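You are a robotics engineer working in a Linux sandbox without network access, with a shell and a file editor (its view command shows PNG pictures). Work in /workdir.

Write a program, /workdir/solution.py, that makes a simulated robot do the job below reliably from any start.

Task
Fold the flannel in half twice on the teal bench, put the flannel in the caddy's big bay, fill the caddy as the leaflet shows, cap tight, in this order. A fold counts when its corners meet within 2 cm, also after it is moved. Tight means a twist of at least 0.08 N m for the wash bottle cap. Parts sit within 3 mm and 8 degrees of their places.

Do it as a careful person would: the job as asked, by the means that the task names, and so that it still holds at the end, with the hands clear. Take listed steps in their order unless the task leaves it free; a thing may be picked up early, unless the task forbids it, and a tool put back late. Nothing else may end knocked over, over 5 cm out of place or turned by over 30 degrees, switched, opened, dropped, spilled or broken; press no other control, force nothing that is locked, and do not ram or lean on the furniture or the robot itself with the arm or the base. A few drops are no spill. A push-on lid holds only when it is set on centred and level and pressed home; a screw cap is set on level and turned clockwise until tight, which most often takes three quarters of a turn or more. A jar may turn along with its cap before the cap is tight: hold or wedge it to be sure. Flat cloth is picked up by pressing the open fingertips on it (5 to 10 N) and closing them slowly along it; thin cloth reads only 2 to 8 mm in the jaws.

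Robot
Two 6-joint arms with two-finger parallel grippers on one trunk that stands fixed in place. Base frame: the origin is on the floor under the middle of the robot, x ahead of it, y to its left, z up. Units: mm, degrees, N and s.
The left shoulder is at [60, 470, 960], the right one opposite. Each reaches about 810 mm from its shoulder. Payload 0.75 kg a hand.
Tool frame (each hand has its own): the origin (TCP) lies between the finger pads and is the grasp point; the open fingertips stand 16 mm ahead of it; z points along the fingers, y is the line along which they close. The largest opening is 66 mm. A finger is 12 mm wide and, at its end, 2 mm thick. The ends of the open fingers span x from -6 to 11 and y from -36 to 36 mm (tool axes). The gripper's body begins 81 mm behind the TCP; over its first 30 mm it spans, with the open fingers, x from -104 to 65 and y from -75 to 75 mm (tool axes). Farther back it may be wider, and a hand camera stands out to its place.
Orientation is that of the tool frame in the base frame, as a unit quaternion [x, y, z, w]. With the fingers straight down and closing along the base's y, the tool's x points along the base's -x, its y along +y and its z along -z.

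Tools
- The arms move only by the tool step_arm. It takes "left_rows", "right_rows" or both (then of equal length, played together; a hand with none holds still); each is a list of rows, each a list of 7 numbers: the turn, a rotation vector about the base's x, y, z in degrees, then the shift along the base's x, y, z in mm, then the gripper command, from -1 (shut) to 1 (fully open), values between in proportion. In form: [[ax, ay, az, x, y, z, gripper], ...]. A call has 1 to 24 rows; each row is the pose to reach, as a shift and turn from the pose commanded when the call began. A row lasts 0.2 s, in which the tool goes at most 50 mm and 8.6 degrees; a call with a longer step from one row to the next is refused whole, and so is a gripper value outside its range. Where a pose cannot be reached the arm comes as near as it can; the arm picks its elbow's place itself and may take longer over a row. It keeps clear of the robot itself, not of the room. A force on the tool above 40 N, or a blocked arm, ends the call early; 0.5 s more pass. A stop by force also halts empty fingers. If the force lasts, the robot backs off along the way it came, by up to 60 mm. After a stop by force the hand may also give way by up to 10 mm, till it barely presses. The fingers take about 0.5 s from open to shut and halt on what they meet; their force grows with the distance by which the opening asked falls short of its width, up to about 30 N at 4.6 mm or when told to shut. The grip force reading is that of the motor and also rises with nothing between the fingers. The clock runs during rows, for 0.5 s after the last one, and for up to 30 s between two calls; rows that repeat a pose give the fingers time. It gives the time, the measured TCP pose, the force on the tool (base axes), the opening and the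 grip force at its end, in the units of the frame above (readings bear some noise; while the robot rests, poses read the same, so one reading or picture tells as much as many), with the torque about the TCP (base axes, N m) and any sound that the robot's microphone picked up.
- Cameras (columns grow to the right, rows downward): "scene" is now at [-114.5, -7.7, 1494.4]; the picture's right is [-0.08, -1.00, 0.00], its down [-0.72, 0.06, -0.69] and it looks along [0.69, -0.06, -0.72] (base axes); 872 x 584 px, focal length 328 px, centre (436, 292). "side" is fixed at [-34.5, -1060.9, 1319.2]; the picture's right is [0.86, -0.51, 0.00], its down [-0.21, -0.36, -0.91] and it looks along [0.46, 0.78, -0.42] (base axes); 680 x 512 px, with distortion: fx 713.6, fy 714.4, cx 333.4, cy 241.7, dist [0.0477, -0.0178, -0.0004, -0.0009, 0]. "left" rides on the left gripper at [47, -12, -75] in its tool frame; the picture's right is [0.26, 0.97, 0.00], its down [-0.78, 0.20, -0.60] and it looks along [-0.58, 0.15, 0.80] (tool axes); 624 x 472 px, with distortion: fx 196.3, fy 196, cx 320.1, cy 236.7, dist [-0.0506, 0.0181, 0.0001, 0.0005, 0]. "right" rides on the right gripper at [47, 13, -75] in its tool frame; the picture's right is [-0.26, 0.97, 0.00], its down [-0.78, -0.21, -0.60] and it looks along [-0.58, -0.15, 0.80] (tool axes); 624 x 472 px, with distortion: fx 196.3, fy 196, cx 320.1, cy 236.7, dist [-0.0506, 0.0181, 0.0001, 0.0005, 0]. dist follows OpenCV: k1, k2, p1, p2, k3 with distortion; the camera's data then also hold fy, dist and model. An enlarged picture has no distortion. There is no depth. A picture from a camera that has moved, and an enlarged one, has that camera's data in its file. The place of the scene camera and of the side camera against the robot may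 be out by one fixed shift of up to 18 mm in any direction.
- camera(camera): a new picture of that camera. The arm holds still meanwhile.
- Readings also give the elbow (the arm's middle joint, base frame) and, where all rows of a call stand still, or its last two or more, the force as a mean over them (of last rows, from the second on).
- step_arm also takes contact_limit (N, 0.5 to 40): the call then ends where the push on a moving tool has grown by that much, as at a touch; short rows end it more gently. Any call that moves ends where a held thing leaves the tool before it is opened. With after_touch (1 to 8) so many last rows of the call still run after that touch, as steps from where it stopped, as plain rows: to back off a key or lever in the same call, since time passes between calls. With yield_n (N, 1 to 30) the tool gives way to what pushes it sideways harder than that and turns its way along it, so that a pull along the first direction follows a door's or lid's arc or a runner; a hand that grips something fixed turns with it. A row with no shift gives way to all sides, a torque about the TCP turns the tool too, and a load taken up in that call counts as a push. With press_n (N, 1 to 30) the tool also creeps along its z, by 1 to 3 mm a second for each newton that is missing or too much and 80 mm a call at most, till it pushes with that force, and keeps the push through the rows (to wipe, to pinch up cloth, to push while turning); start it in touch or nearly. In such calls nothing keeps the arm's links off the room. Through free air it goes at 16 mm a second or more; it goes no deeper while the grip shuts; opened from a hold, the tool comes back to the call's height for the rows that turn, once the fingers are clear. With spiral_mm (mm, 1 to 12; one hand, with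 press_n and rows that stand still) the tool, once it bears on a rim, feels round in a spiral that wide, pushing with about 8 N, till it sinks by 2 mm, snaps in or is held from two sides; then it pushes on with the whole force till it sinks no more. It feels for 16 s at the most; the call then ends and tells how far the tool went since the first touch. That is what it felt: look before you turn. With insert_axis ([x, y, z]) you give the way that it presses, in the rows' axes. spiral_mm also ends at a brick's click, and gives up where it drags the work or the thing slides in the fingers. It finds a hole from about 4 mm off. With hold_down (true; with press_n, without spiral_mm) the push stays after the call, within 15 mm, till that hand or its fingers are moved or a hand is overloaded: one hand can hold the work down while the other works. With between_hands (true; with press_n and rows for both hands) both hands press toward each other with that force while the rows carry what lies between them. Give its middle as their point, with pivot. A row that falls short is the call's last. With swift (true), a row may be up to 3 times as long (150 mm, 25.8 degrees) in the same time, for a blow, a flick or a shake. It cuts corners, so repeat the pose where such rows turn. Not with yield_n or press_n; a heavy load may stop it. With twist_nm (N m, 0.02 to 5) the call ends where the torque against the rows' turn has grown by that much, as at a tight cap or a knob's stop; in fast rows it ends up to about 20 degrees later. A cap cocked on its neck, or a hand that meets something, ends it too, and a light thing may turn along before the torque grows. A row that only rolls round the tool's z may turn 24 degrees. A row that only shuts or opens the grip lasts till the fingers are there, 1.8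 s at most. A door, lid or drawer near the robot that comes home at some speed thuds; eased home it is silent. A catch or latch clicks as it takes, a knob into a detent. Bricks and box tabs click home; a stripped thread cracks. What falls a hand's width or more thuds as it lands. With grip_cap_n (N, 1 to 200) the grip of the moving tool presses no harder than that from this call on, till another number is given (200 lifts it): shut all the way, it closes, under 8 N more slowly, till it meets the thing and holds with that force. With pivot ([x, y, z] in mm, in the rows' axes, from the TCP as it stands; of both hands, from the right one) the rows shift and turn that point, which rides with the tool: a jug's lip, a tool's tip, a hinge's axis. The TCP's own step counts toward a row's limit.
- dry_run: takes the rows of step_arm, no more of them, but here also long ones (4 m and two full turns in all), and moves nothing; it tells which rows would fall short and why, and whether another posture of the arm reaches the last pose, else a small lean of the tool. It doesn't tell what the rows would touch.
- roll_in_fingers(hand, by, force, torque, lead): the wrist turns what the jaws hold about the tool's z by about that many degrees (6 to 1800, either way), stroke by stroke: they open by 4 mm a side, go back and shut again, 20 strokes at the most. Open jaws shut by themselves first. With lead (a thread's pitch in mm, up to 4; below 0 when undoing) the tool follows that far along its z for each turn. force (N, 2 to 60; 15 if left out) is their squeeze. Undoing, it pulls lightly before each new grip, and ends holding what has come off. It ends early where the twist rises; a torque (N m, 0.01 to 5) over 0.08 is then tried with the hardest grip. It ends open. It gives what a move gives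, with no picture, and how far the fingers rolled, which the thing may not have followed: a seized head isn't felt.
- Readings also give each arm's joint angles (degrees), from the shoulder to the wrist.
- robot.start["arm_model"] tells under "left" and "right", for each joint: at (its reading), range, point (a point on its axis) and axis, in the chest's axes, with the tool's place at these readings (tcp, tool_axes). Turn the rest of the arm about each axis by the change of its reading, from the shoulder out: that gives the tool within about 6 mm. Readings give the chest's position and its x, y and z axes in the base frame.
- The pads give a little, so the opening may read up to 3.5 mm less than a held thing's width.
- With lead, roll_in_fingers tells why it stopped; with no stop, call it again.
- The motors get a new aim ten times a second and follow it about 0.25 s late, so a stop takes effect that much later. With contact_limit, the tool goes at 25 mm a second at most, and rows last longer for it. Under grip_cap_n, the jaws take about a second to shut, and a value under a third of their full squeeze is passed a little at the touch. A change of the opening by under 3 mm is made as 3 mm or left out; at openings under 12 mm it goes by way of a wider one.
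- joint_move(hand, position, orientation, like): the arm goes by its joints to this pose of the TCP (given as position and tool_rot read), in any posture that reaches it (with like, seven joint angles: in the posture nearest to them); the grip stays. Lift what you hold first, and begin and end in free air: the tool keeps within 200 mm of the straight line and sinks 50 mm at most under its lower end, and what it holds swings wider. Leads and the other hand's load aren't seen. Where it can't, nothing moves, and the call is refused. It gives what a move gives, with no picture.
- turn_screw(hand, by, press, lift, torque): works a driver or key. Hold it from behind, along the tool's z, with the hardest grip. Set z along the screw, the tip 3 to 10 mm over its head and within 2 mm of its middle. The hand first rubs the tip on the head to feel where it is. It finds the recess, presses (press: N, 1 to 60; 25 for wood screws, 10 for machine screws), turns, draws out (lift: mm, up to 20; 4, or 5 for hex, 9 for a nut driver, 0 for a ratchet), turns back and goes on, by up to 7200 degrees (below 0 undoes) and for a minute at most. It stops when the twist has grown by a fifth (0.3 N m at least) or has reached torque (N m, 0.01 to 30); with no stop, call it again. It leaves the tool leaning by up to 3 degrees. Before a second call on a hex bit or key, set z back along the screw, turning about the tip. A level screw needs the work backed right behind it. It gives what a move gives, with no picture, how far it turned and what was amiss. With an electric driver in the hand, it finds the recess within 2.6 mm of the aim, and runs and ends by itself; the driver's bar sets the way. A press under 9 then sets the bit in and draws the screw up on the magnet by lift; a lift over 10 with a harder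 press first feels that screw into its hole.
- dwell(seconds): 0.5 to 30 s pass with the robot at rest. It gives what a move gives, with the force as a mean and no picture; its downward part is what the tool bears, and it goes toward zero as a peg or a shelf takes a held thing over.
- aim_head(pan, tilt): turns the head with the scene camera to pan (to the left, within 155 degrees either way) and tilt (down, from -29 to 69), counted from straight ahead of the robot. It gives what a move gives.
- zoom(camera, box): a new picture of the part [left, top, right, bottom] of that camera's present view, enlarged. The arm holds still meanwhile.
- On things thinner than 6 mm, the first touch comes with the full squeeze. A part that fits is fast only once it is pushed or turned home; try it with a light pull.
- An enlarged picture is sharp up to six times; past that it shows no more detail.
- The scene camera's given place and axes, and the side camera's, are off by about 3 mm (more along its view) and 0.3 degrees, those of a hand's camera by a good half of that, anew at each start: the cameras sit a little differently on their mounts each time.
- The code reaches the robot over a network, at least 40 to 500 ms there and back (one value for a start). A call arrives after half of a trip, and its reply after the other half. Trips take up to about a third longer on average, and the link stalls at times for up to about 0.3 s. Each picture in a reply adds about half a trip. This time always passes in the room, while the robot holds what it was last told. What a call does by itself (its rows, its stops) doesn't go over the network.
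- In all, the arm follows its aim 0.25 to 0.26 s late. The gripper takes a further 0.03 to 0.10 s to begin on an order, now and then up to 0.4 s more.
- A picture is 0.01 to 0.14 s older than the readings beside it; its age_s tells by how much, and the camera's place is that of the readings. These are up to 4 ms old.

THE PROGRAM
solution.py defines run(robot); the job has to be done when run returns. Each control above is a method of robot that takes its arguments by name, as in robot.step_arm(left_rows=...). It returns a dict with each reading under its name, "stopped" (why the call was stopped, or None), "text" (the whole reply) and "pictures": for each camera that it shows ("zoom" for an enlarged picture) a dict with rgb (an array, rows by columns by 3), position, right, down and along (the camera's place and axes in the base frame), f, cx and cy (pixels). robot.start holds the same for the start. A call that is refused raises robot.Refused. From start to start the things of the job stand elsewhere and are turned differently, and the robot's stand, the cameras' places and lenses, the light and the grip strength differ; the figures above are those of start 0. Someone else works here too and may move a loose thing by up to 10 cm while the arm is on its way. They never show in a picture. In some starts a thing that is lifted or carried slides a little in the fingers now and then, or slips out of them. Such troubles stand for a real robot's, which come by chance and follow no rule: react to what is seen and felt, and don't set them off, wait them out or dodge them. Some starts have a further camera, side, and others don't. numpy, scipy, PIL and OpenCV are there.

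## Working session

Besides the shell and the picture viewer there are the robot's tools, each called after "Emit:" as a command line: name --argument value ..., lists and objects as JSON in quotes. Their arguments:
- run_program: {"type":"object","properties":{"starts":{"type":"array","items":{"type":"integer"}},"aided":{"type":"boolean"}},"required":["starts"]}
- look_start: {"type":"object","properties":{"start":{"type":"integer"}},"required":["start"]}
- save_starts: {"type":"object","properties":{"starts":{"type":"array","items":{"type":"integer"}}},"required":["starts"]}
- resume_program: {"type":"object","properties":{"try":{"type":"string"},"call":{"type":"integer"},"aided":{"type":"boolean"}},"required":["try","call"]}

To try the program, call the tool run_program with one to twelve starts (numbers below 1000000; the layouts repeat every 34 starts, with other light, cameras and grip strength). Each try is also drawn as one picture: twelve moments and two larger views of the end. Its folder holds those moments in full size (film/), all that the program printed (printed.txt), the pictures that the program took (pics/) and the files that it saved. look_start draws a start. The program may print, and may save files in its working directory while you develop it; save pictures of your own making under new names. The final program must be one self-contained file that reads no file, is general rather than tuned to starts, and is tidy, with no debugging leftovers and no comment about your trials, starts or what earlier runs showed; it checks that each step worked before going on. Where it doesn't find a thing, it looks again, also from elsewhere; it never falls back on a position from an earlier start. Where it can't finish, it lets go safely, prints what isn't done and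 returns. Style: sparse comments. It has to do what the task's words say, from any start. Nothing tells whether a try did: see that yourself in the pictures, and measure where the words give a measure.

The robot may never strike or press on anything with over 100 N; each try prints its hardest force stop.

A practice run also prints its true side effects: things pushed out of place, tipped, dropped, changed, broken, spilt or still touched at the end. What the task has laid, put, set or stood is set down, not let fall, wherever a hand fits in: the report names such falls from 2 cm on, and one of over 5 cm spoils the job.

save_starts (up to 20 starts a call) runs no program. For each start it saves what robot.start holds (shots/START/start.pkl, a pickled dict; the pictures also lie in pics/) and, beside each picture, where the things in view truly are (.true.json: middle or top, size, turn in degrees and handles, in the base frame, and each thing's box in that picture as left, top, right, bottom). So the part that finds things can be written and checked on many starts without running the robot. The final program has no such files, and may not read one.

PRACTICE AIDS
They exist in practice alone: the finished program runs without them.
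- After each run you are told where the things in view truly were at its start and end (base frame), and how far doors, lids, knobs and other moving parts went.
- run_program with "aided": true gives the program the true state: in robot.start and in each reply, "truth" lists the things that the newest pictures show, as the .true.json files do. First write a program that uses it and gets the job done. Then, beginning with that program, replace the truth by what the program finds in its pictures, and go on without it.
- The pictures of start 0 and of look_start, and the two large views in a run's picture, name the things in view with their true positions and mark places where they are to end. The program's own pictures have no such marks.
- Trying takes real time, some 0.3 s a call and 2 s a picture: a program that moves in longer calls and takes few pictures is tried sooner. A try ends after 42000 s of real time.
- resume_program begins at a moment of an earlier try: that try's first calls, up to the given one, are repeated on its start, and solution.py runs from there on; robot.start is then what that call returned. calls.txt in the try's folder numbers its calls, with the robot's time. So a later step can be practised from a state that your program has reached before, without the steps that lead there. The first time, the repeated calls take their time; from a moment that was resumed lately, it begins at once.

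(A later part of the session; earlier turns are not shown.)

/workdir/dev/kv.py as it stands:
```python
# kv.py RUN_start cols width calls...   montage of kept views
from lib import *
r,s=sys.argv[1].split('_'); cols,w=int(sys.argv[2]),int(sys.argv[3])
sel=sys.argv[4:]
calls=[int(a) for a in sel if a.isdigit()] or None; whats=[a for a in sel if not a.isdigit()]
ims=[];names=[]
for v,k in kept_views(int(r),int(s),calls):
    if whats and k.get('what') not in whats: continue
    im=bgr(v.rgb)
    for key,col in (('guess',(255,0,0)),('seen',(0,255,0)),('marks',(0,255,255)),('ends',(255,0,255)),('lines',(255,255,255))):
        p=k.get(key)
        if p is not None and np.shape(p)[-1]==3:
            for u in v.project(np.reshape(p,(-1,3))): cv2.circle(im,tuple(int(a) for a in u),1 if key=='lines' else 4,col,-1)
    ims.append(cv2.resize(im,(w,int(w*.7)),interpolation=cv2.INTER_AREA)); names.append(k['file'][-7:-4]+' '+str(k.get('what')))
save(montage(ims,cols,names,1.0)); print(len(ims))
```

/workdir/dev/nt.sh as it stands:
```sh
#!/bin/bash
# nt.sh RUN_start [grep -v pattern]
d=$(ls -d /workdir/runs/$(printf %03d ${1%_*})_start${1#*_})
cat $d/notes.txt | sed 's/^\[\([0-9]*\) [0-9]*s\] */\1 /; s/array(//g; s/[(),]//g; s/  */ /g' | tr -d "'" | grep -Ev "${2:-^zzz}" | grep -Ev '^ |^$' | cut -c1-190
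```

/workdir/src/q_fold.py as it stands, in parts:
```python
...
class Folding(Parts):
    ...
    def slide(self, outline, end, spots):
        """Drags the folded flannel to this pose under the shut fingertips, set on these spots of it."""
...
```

Emit:
run_program --starts '[6,5,22]' --aided true

```text
start 6: the program ran to its end; ended at 365 s after 159 calls; force stops 0; side effects: none; picture: runs/054_start6/film.png
truly, at the start (base frame, mm): flannel middle [492.0, 287.0, 741.0], its own corners [[321.0, 427.0, 741.0], [351.0, 127.0, 741.0], [654.0, 151.0, 741.0], [623.0, 452.0, 743.0]], 100% lying open; teal bench top [620.0, 80.0, 740.0], turned -90.0 degrees; caddy's big bay top [551.0, -70.0, 748.0], turned -90.0 degrees; velvet record brush middle [372.0, -266.0, 758.0], turned 72.0 degrees; record wash bottle middle [409.0, -362.0, 780.0], turned -19.0 degrees; record weight middle [497.0, -355.0, 758.0], turned 144.0 degrees; spindle adapter middle [519.0, -226.0, 749.0], turned -63.0 degrees; spindle adapter middle [686.0, -356.0, 749.0], turned -48.0 degrees; stylus brush middle [657.0, -205.0, 760.0], turned -172.0 degrees; wash bottle cap middle [499.0, -288.0, 749.0], turned -121.0 degrees; record care caddy middle [485.0, -70.0, 761.0], turned -90.0 degrees; brush stand middle [595.0, -235.0, 749.0], turned 180.0 degrees
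truly, at the end (base frame, mm): flannel middle [539.0, -67.0, 753.0], its own corners [[617.0, 0.0, 750.0], [613.0, 6.0, 752.0], [617.0, -12.0, 762.0], [611.0, -1.0, 749.0]], 27% lying open; teal bench top [620.0, 80.0, 740.0], turned -90.0 degrees; caddy's big bay top [551.0, -72.0, 748.0], turned -90.0 degrees; velvet record brush middle [372.0, -266.0, 758.0], turned 72.0 degrees; record wash bottle middle [409.0, -362.0, 780.0], turned -19.0 degrees; record weight middle [497.0, -355.0, 758.0], turned 144.0 degrees; spindle adapter middle [519.0, -226.0, 749.0], turned -63.0 degrees; spindle adapter middle [686.0, -356.0, 749.0], turned -48.0 degrees; stylus brush middle [657.0, -205.0, 760.0], turned -172.0 degrees; wash bottle cap middle [499.0, -288.0, 749.0], turned -121.0 degrees; brush stand middle [595.0, -235.0, 749.0], turned 180.0 degrees

start 5: the program ran to its end; ended at 417 s after 224 calls; force stops 0; side effects: none; picture: runs/054_start5/film.png
truly, at the start (base frame, mm): flannel middle [511.0, 173.0, 741.0], its own corners [[325.0, 294.0, 741.0], [388.0, -1.0, 741.0], [686.0, 56.0, 741.0], [624.0, 352.0, 743.0]], 100% lying open; teal bench top [670.0, -20.0, 740.0], turned -90.0 degrees; caddy's big bay top [601.0, -170.0, 748.0], turned -90.0 degrees; velvet record brush middle [376.0, -417.0, 758.0], turned 109.0 degrees; record wash bottle middle [774.0, -379.0, 780.0], turned -127.0 degrees; record weight middle [617.0, -405.0, 758.0], turned -59.0 degrees; spindle adapter middle [705.0, -390.0, 749.0], turned -115.0 degrees; spindle adapter middle [484.0, -492.0, 749.0], turned -58.0 degrees; stylus brush middle [503.0, -429.0, 760.0], turned -48.0 degrees; wash bottle cap middle [541.0, -359.0, 749.0], turned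 -131.0 degrees; record care caddy middle [535.0, -170.0, 761.0], turned -90.0 degrees
truly, at the end (base frame, mm): flannel middle [563.0, 36.0, 745.0], its own corners [[648.0, -20.0, 746.0], [654.0, -10.0, 748.0], [646.0, -19.0, 755.0], [642.0, -13.0, 741.0]], 28% lying open; teal bench top [670.0, -20.0, 740.0], turned -90.0 degrees; caddy's big bay top [601.0, -170.0, 748.0], turned -90.0 degrees; velvet record brush middle [376.0, -417.0, 758.0], turned 109.0 degrees; record wash bottle middle [774.0, -379.0, 780.0], turned -127.0 degrees; record weight middle [617.0, -405.0, 758.0], turned -59.0 degrees; spindle adapter middle [705.0, -390.0, 749.0], turned -115.0 degrees; spindle adapter middle [484.0, -492.0, 749.0], turned -58.0 degrees; stylus brush middle [503.0, -429.0, 760.0], turned -48.0 degrees; wash bottle cap middle [541.0, -359.0, 749.0], turned -131.0 degrees; record care caddy middle [535.0, -170.0, 761.0], turned -90.0 degrees; leaflet middle [878.0, -114.0, 873.0], turned -89.0 degrees; brush stand middle [645.0, -335.0, 749.0], turned -180.0 degrees
ne 2019, in stow
    raise Trouble("the flannel could not be brought into the bay")
<run_path>.Trouble: the flannel could not be brought into the bay

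start 22: the program ran to its end; ended at 364 s after 199 calls; force stops 0; side effects: none; picture: runs/054_start22/film.png
truly, at the start (base frame, mm): flannel middle [457.0, 353.0, 741.0], its own corners [[275.0, 479.0, 741.0], [329.0, 183.0, 741.0], [629.0, 231.0, 741.0], [575.0, 528.0, 743.0]], 100% lying open; teal bench top [570.0, 130.0, 740.0], turned -90.0 degrees; caddy's big bay top [501.0, -20.0, 748.0], turned -90.0 degrees; velvet record brush middle [435.0, -164.0, 758.0], turned -8.0 degrees; record wash bottle middle [445.0, -243.0, 780.0], turned -81.0 degrees; record weight middle [620.0, -204.0, 758.0], turned 111.0 degrees; spindle adapter middle [417.0, -315.0, 749.0], turned 29.0 degrees; spindle adapter middle [609.0, -391.0, 749.0], turned 157.0 degrees; stylus brush middle [498.0, -343.0, 760.0], turned 39.0 degrees; wash bottle cap middle [339.0, -261.0, 749.0], turned 100.0 degrees; record care caddy middle [435.0, -20.0, 761.0], turned -90.0 degrees; brush stand middle [545.0, -185.0, 749.0], turned 180.0 degrees
truly, at the end (base frame, mm): flannel middle [487.0, -12.0, 753.0], its own corners [[554.0, 64.0, 750.0], [545.0, 65.0, 763.0], [558.0, 57.0, 763.0], [548.0, 64.0, 749.0]], 27% lying open; teal bench top [570.0, 130.0, 740.0], turned -90.0 degrees; caddy's big bay top [502.0, -22.0, 748.0], turned -90.0 degrees; velvet record brush middle [435.0, -164.0, 758.0], turned -8.0 degrees; record wash bottle middle [445.0, -243.0, 780.0], turned -81.0 degrees; record weight middle [620.0, -204.0, 758.0], turned 111.0 degrees; spindle adapter middle [417.0, -315.0, 749.0], turned 29.0 degrees; spindle adapter middle [609.0, -391.0, 749.0], turned 157.0 degrees; stylus brush middle [498.0, -343.0, 760.0], turned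 39.0 degrees; wash bottle cap middle [339.0, -261.0, 749.0], turned 100.0 degrees; brush stand middle [545.0, -185.0, 749.0], turned 180.0 degrees
```

```bash
cd /workdir; for s in 6 22; do echo == $s; dev/nt.sh 54_$s 'CHECK|corner|tips|press|sight|survey|slid|outline'; done; echo == 5;  dev/nt.sh 54_5 'CHECK|corner|tips|press|sight|survey|slid|outline' | head -32; cd dev; python3 kv.py 54_5 4 330 packet
```

```text
== 6
32 TRUE flannel [[321 427 1] [351 127 1] [654 151 1] [623 452 3]] top 4.00 AB 303 DC 304 max 433
39 shut 2.60 0.00
40 pinched 2.60 0.00 [right]
47 shut 2.60 2.60
48 pinched 2.60 2.60 []
56 TRUE over [[437 359 22] [439 74 13] [477 65 1] [473 368 2]] top 26.00 AB 42 DC 41 max 303
56 over 0.82 [[488.9 365.1] [477.1 66.8]] [[-15.2 2.8] [-1.2 -5.1]] -8.21 1.14
61 TRUE over [[426 362 21] [431 76 11] [480 66 1] [473 368 2]] top 23.00 AB 51 DC 51 max 302
61 over 0.83 [[478.8 369.9] [477.6 71.3]] [[-5.0 -1.9] [1.1 -8.2]] -1.99 -0.39
72 TRUE flannel [[472 368 11] [477 78 15] [482 67 1] [472 368 2]] top 18.00 AB 9 DC 18 max 301
84 TRUE flannel [[642 80 9] [350 75 15] [340 69 1] [639 82 2]] top 15.00 AB 8 DC 18 max 302
91 shut 8.40 3.50
94 pinched 5.20 3.50 []
102 TRUE over [[473 59 3] [439 68 42] [437 69 15] [468 62 1]] top 42.00 AB 6 DC 27 max 53
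102 over 0.75 [[478.3 213.7] [466.0 62.4]] [[-6.7 -6.5] [4.5 -4.8]] 5.79 -1.48
107 TRUE over [[473 59 2] [442 65 42] [440 66 14] [468 62 1]] top 42.00 AB 6 DC 28 max 51
107 over 0.76 [[485.8 209.4] [469.7 58.4]] [[-16.4 -2.2] [1.5 -1.5]] 0.70 -0.19
116 packet 0.50390905 [[-219.0 280.0] [-225.0 135.0] [-78.0 136.0] [-68.0 283.0]] [159. 149.] -1.17
116 TRUE packet [[473 59 2] [485 62 1] [471 61 18] [468 62 1]] top 22.00 AB 6 DC 22 max 22
121 shoved [-11.4 5.6 6.6] 2.38
125 packet 0.5063467 [[-86.0 283.0] [-100.0 141.0] [57.0 133.0] [55.0 274.0]] [163.71 154.98] -2.86
125 TRUE packet [[606 200 2] [603 211 1] [603 198 18] [602 195 1]] top 23.00 AB 6 DC 21 max 21
134 crease 2.90
151 packet 0.50082207 [[-84.0 75.0] [-65.0 -56.0] [102.0 -42.0] [67.0 98.0]] [185.01 154.1 ] 8.78
151 TRUE packet [[612 20 17] [606 24 27] [613 9 24] [606 19 11]] top 34.00 AB 9 DC 17 max 18
155 shoved [11.4 10.5 -1. ] 10.49
159 packet 0.50156903 [[-81.0 74.0] [-84.0 -58.0] [59.0 -78.0] [61.0 75.0]] [158.41 159.08] -2.41
159 TRUE packet [[617 -4 10] [613 2 12] [617 -16 22] [611 -5 9]] top 34.00 AB 6 DC 21 max 21
159 END wall 1113.23 cpu 14.48
== 22
32 TRUE flannel [[275 479 1] [329 183 1] [629 231 1] [575 528 3]] top 4.00 AB 304 DC 304 max 432
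36 towed [ 0. -33.52 0. ] [-5.1 5.8 9.2] 0.76
40 TRUE flannel [[274 446 1] [332 149 1] [630 201 1] [572 498 3]] top 3.00 AB 303 DC 303 max 432
50 shut 3.20 0.00
51 pinched 2.90 0.00 [right]
59 shut 2.90 0.70
60 pinched 2.90 0.70 [right]
68 shut 2.90 3.20
69 pinched 2.90 2.50 []
77 TRUE over [[417 415 11] [411 123 17] [447 116 1] [445 418 3]] top 31.00 AB 29 DC 40 max 302
77 over 0.80 [[459.1 413.5] [447.7 115.0]] [[-14.0 2.5] [-0.1 1.6]] -7.03 1.70
82 TRUE over [[406 418 9] [408 128 18] [447 116 1] [440 418 3]] top 29.00 AB 35 DC 44 max 305
82 over 0.81 [[446.7 420.4] [451.2 121.6]] [[-1.7 -4.3] [-6.4 -8.5]] -3.98 -1.69
87 TRUE over [[404 416 10] [398 123 16] [452 117 1] [437 417 3]] top 26.00 AB 34 DC 56 max 303
87 over 0.81 [[442.6 417.1] [447.1 118.4]] [[2.5 -1.1] [1.2 -5.3]] 1.89 -0.73
92 TRUE over [[408 415 11] [399 122 17] [452 117 1] [439 417 3]] top 26.00 AB 32 DC 56 max 301
92 over 0.82 [[443.9 416.0] [448.0 117.3]] [[-3.0 -0.6] [1.0 -4.1]] -0.98 -0.08
104 TRUE flannel [[440 417 10] [447 123 14] [454 119 1] [440 417 2]] top 16.00 AB 8 DC 15 max 298
118 TRUE flannel [[599 133 10] [303 124 8] [303 120 1] [599 133 2]] top 15.00 AB 8 DC 8 max 296
125 shut 4.30 7.60
128 pinched 4.30 2.90 []
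136 TRUE over [[452 120 5] [407 133 20] [407 128 11] [451 122 2]] top 36.00 AB 4 DC 10 max 49
136 over 0.66 [[463.6 268.1] [454.3 116.2]] [[-17.8 -3.4] [-4.4 -2.2]] -4.24 -0.65
141 TRUE over [[451 119 8] [406 134 25] [406 129 16] [451 122 2]] top 41.00 AB 7 DC 10 max 52
141 over 0.67 [[456.9 268.0] [447.5 116.1]] [[-9.7 -3.3] [1.8 -2.1]] 1.86 -0.52
153 packet 0.50356746 [[-186.0 279.0] [-191.0 133.0] [-52.0 142.0] [-45.0 290.0]] [157.94 149.13] 0.80
153 TRUE packet [[451 119 3] [456 130 14] [449 118 13] [451 122 1]] top 32.00 AB 4 DC 14 max 16
159 shoved [-7.4 4.3 9. ] 2.92
163 packet 0.5044503 [[-101.0 280.0] [-114.0 146.0] [42.0 131.0] [38.0 268.0]] [164.16 151.04] -3.64
163 TRUE packet [[540 249 3] [528 254 14] [540 247 14] [536 248 1]] top 32.00 AB 5 DC 14 max 17
173 crease 2.90
190 packet 0.498781 [[-84.0 66.0] [-60.0 -58.0] [94.0 -54.0] [100.0 74.0]] [185.77 156.95] 2.91
190 TRUE packet [[557 72 13] [550 65 31] [562 65 27] [551 73 9]] top 40.00 AB 7 DC 13 max 23
195 shoved [ 7.3 5.9 -1.5] 9.86
199 packet 0.49825478 [[-84.0 71.0] [-74.0 -60.0] [73.0 -57.0] [64.0 80.0]] [157.31 157.96] 3.15
199 TRUE packet [[553 63 10] [544 64 23] [557 56 23] [547 63 9]] top 40.00 AB 6 DC 15 max 19
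199 END wall 1170.81 cpu 16.25
== 5
33 TRUE flannel [[320 294 1] [383 -1 1] [681 56 1] [619 352 3]] top 4.00 AB 305 DC 303 max 432
37 towed [28. 0. 0.] [-9.5 2.4 9.6] 1.67
41 TRUE flannel [[348 318 1] [381 17 1] [684 45 1] [650 346 3]] top 3.00 AB 303 DC 304 max 433
49 shut 4.00 1.90
50 pinched 2.20 1.90 []
58 TRUE over [[479 271 11] [478 -24 13] [512 -33 1] [514 269 2]] top 27.00 AB 36 DC 37 max 306
58 over 0.84 [[529.8 267.2] [513.2 -31.0]] [[-13.9 0.7] [-2.3 -2.5]] -8.08 0.93
63 TRUE over [[468 273 11] [470 -25 12] [502 -34 1] [515 268 2]] top 26.00 AB 48 DC 35 max 309
63 over 0.83 [[528.6 266.7] [505.4 -31.1]] [[-12.0 1.2] [-3.5 -3.2]] -7.75 0.62
68 TRUE over [[458 273 10] [462 -21 14] [502 -34 1] [515 268 3]] top 27.00 AB 58 DC 44 max 310
68 over 0.83 [[523.7 269.9] [505.3 -28.3]] [[-7.1 -2.6] [-3.4 -6.7]] -5.20 -0.53
73 TRUE over [[454 274 12] [455 -23 13] [503 -34 1] [512 268 2]] top 26.00 AB 59 DC 51 max 312
73 over 0.83 [[522.9 268.3] [501.3 -29.7]] [[-8.4 -0.3] [0.6 -4.6]] -3.85 0.39
83 TRUE flannel [[507 265 17] [500 -25 13] [501 -35 1] [516 266 1]] top 19.00 AB 18 DC 16 max 301
97 TRUE flannel [[684 40 17] [401 -27 14] [392 -32 1] [686 37 1]] top 18.00 AB 16 DC 17 max 302
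106 shut 4.70 3.40
109 pinched 4.70 3.40 []
117 TRUE over [[513 -16 15] [474 -3 38] [474 -12 16] [513 -13 1]] top 38.00 AB 14 DC 24 max 55
117 over 0.77 [[504.8 139.0] [507.5 -13.0]] [[4.5 -19.1] [3.9 -7.1]] 7.48 -2.63
122 TRUE over [[513 -16 16] [478 -8 39] [478 -16 17] [512 -13 1]] top 39.00 AB 15 DC 23 max 51
122 over 0.79 [[516.9 132.0] [512.1 -19.9]] [[-11.1 -10.7] [-0.7 -0.2]] -1.13 -0.12
134 packet 0.50386995 [[-232.0 287.0] [-224.0 142.0] [-80.0 153.0] [-79.0 300.0]] [157.74 148.6 ] 3.01
134 TRUE packet [[517 -20 6] [526 -11 8] [516 -19 16] [514 -12 1]] top 23.00 AB 10 DC 15 max 17
141 shoved [-2.3 0.3 5.4] 2.76
145 packet 0.5037823 [[-151.0 280.0] [-95.0 140.0] [34.0 209.0] [-24.0 341.0]] [156.27 157.23] 24.80
145 TRUE packet [[632 37 5] [635 49 8] [630 38 15] [625 43 1]] top 23.00 AB 10 DC 14 max 16
150 shoved [-6.4 6.8 10.6] 2.64
155 packet 0.50246996 [[-111.0 263.0] [-95.0 118.0] [45.0 159.0] [17.0 301.0]] [159.1 153.28] 12.50
155 TRUE packet [[643 -14 5] [649 -3 8] [641 -13 15] [637 -7 1]] top 24.00 AB 10 DC 15 max 16
161 shoved [-2.4 1.5 3.7] 2.86
166 packet 0.5030175 [[-111.0 261.0] [-96.0 117.0] [46.0 156.0] [19.0 299.0]] [158.21 153.8 ] 12.02
166 TRUE packet [[643 -16 6] [649 -6 8] [641 -15 15] [637 -9 1]] top 24.00 AB 10 DC 14 max 16
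9
```

View /workdir/tmp/a.png

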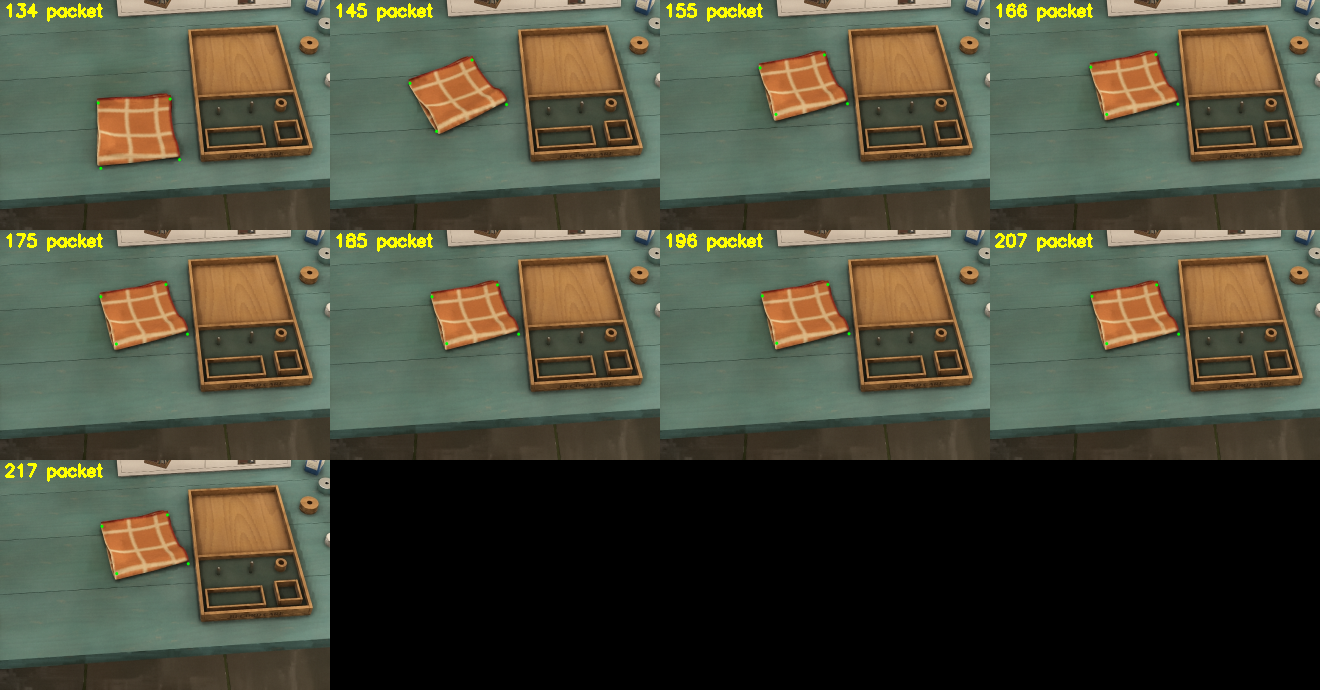

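```bash
cd /workdir
for s in 6 22; do grep -h "TRUE pressed" runs/054_start$s/notes.txt | cut -c1-160; done; grep -h "corner" runs/054_start6/notes.txt | cut -c1-80 | head -16; cd dev; python3 kv.py 54_6 3 520 35 36 38 41 87 88
```

```text
[143 325s]    TRUE pressed [[605, 89, 2], [603, 102, 1], [602, 94, 10], [602, 84, 1]] top 37.00 AB 6 DC 12 max 18
[182 328s]    TRUE pressed [[541, 144, 3], [531, 152, 14], [539, 145, 11], [537, 143, 1]] top 50.00 AB 5 DC 11 max 17
[35 71s]   corner left (array([321.45, 423.24]), array([1.87, 3.07]))
[36 71s]   corner right (array([351.41, 119.85]), array([ 0.83, -3.32]))
[44 94s]   corner right (array([342.58, 129.84]), array([-8.83,  9.99]))
[51 114s]   corner left (array([473.74, 367.98]), array([-2.1, -1.4]))
[52 114s]   corner right (array([475.89,  64.49]), array([ 3.5, -6.3]))
[54 118s]   corner left (array([473.74, 367.98]), array([-0., -0.]))
[55 118s]   corner right (array([475.89,  61.69]), array([ 0. , -2.8]))
[59 125s]   corner left (array([473.74, 367.98]), array([-0., -0.]))
[60 125s]   corner right (array([478.69,  63.09]), array([2.8, 1.4]))
[87 200s]   corner left (array([330.28, 212.15]), array([-1.3 , -3.01]))
[88 200s]   corner right (array([339.75,  67.4 ]), array([ 2.16, -2.77]))
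[93 214s]   corner left None
[94 214s]   corner right None
[97 221s]   corner left (array([477.1 , 203.03]), array([ -3.5, -14.7]))
[98 221s]   corner right (array([471.19,  60.41]), array([-2.8, -5.6]))
[100 226s]   corner left (array([471.5 , 207.23]), array([-5.6,  4.2]))
4
```

View /workdir/tmp/a.png

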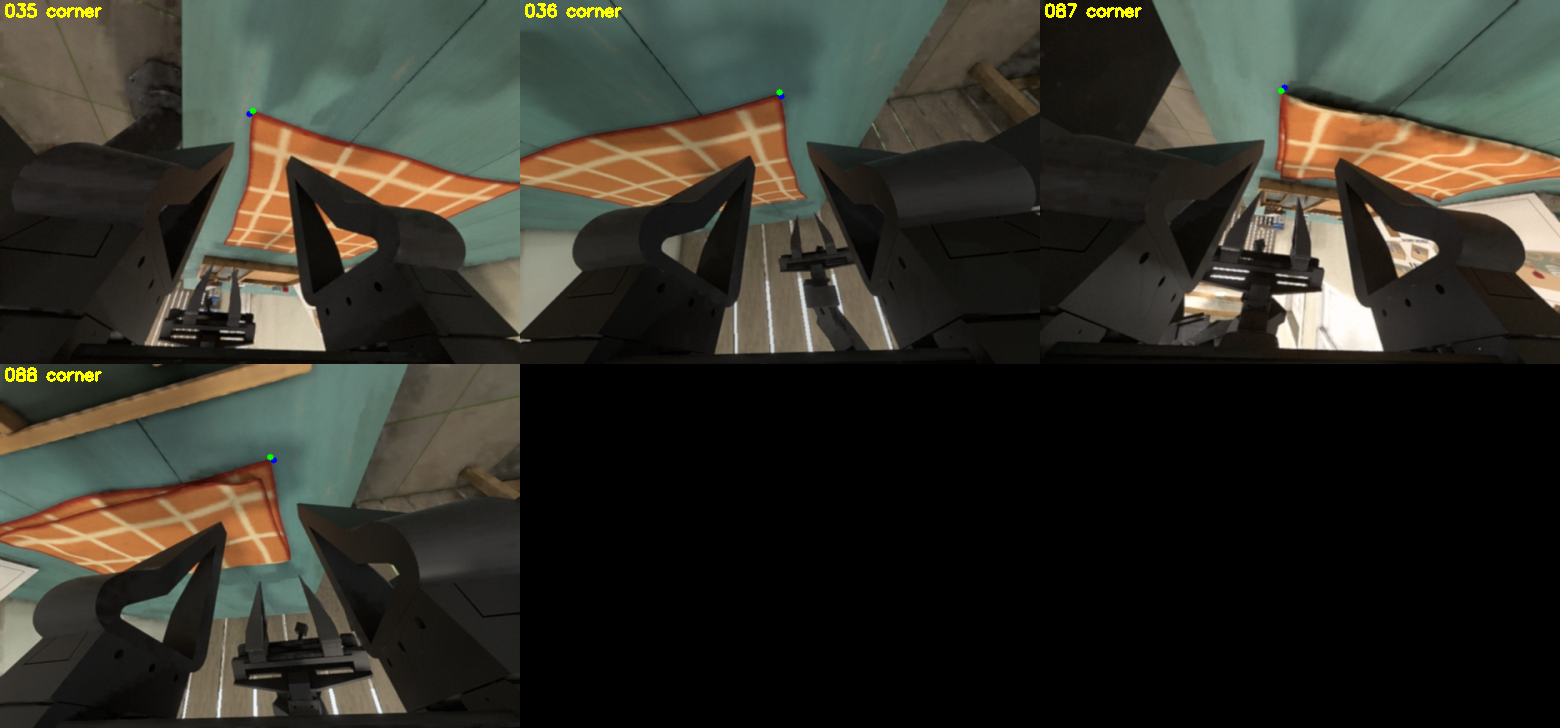

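```bash
cd /workdir && ls && wc -l src/*.py
```

```text
build.py
dev
exp
mont.py
pics
runs
shots
show.py
solution.py
src
start0
tmp
tools_m.py
  239 src/a_geom.py
  317 src/b_arm.py
  223 src/c_fit.py
  181 src/d_shapes.py
   76 src/e_room.py
  109 src/f_flannel.py
   86 src/m_bench.py
  400 src/p_parts.py
  380 src/q_fold.py
    2 src/y_job.py
 2013 total
```

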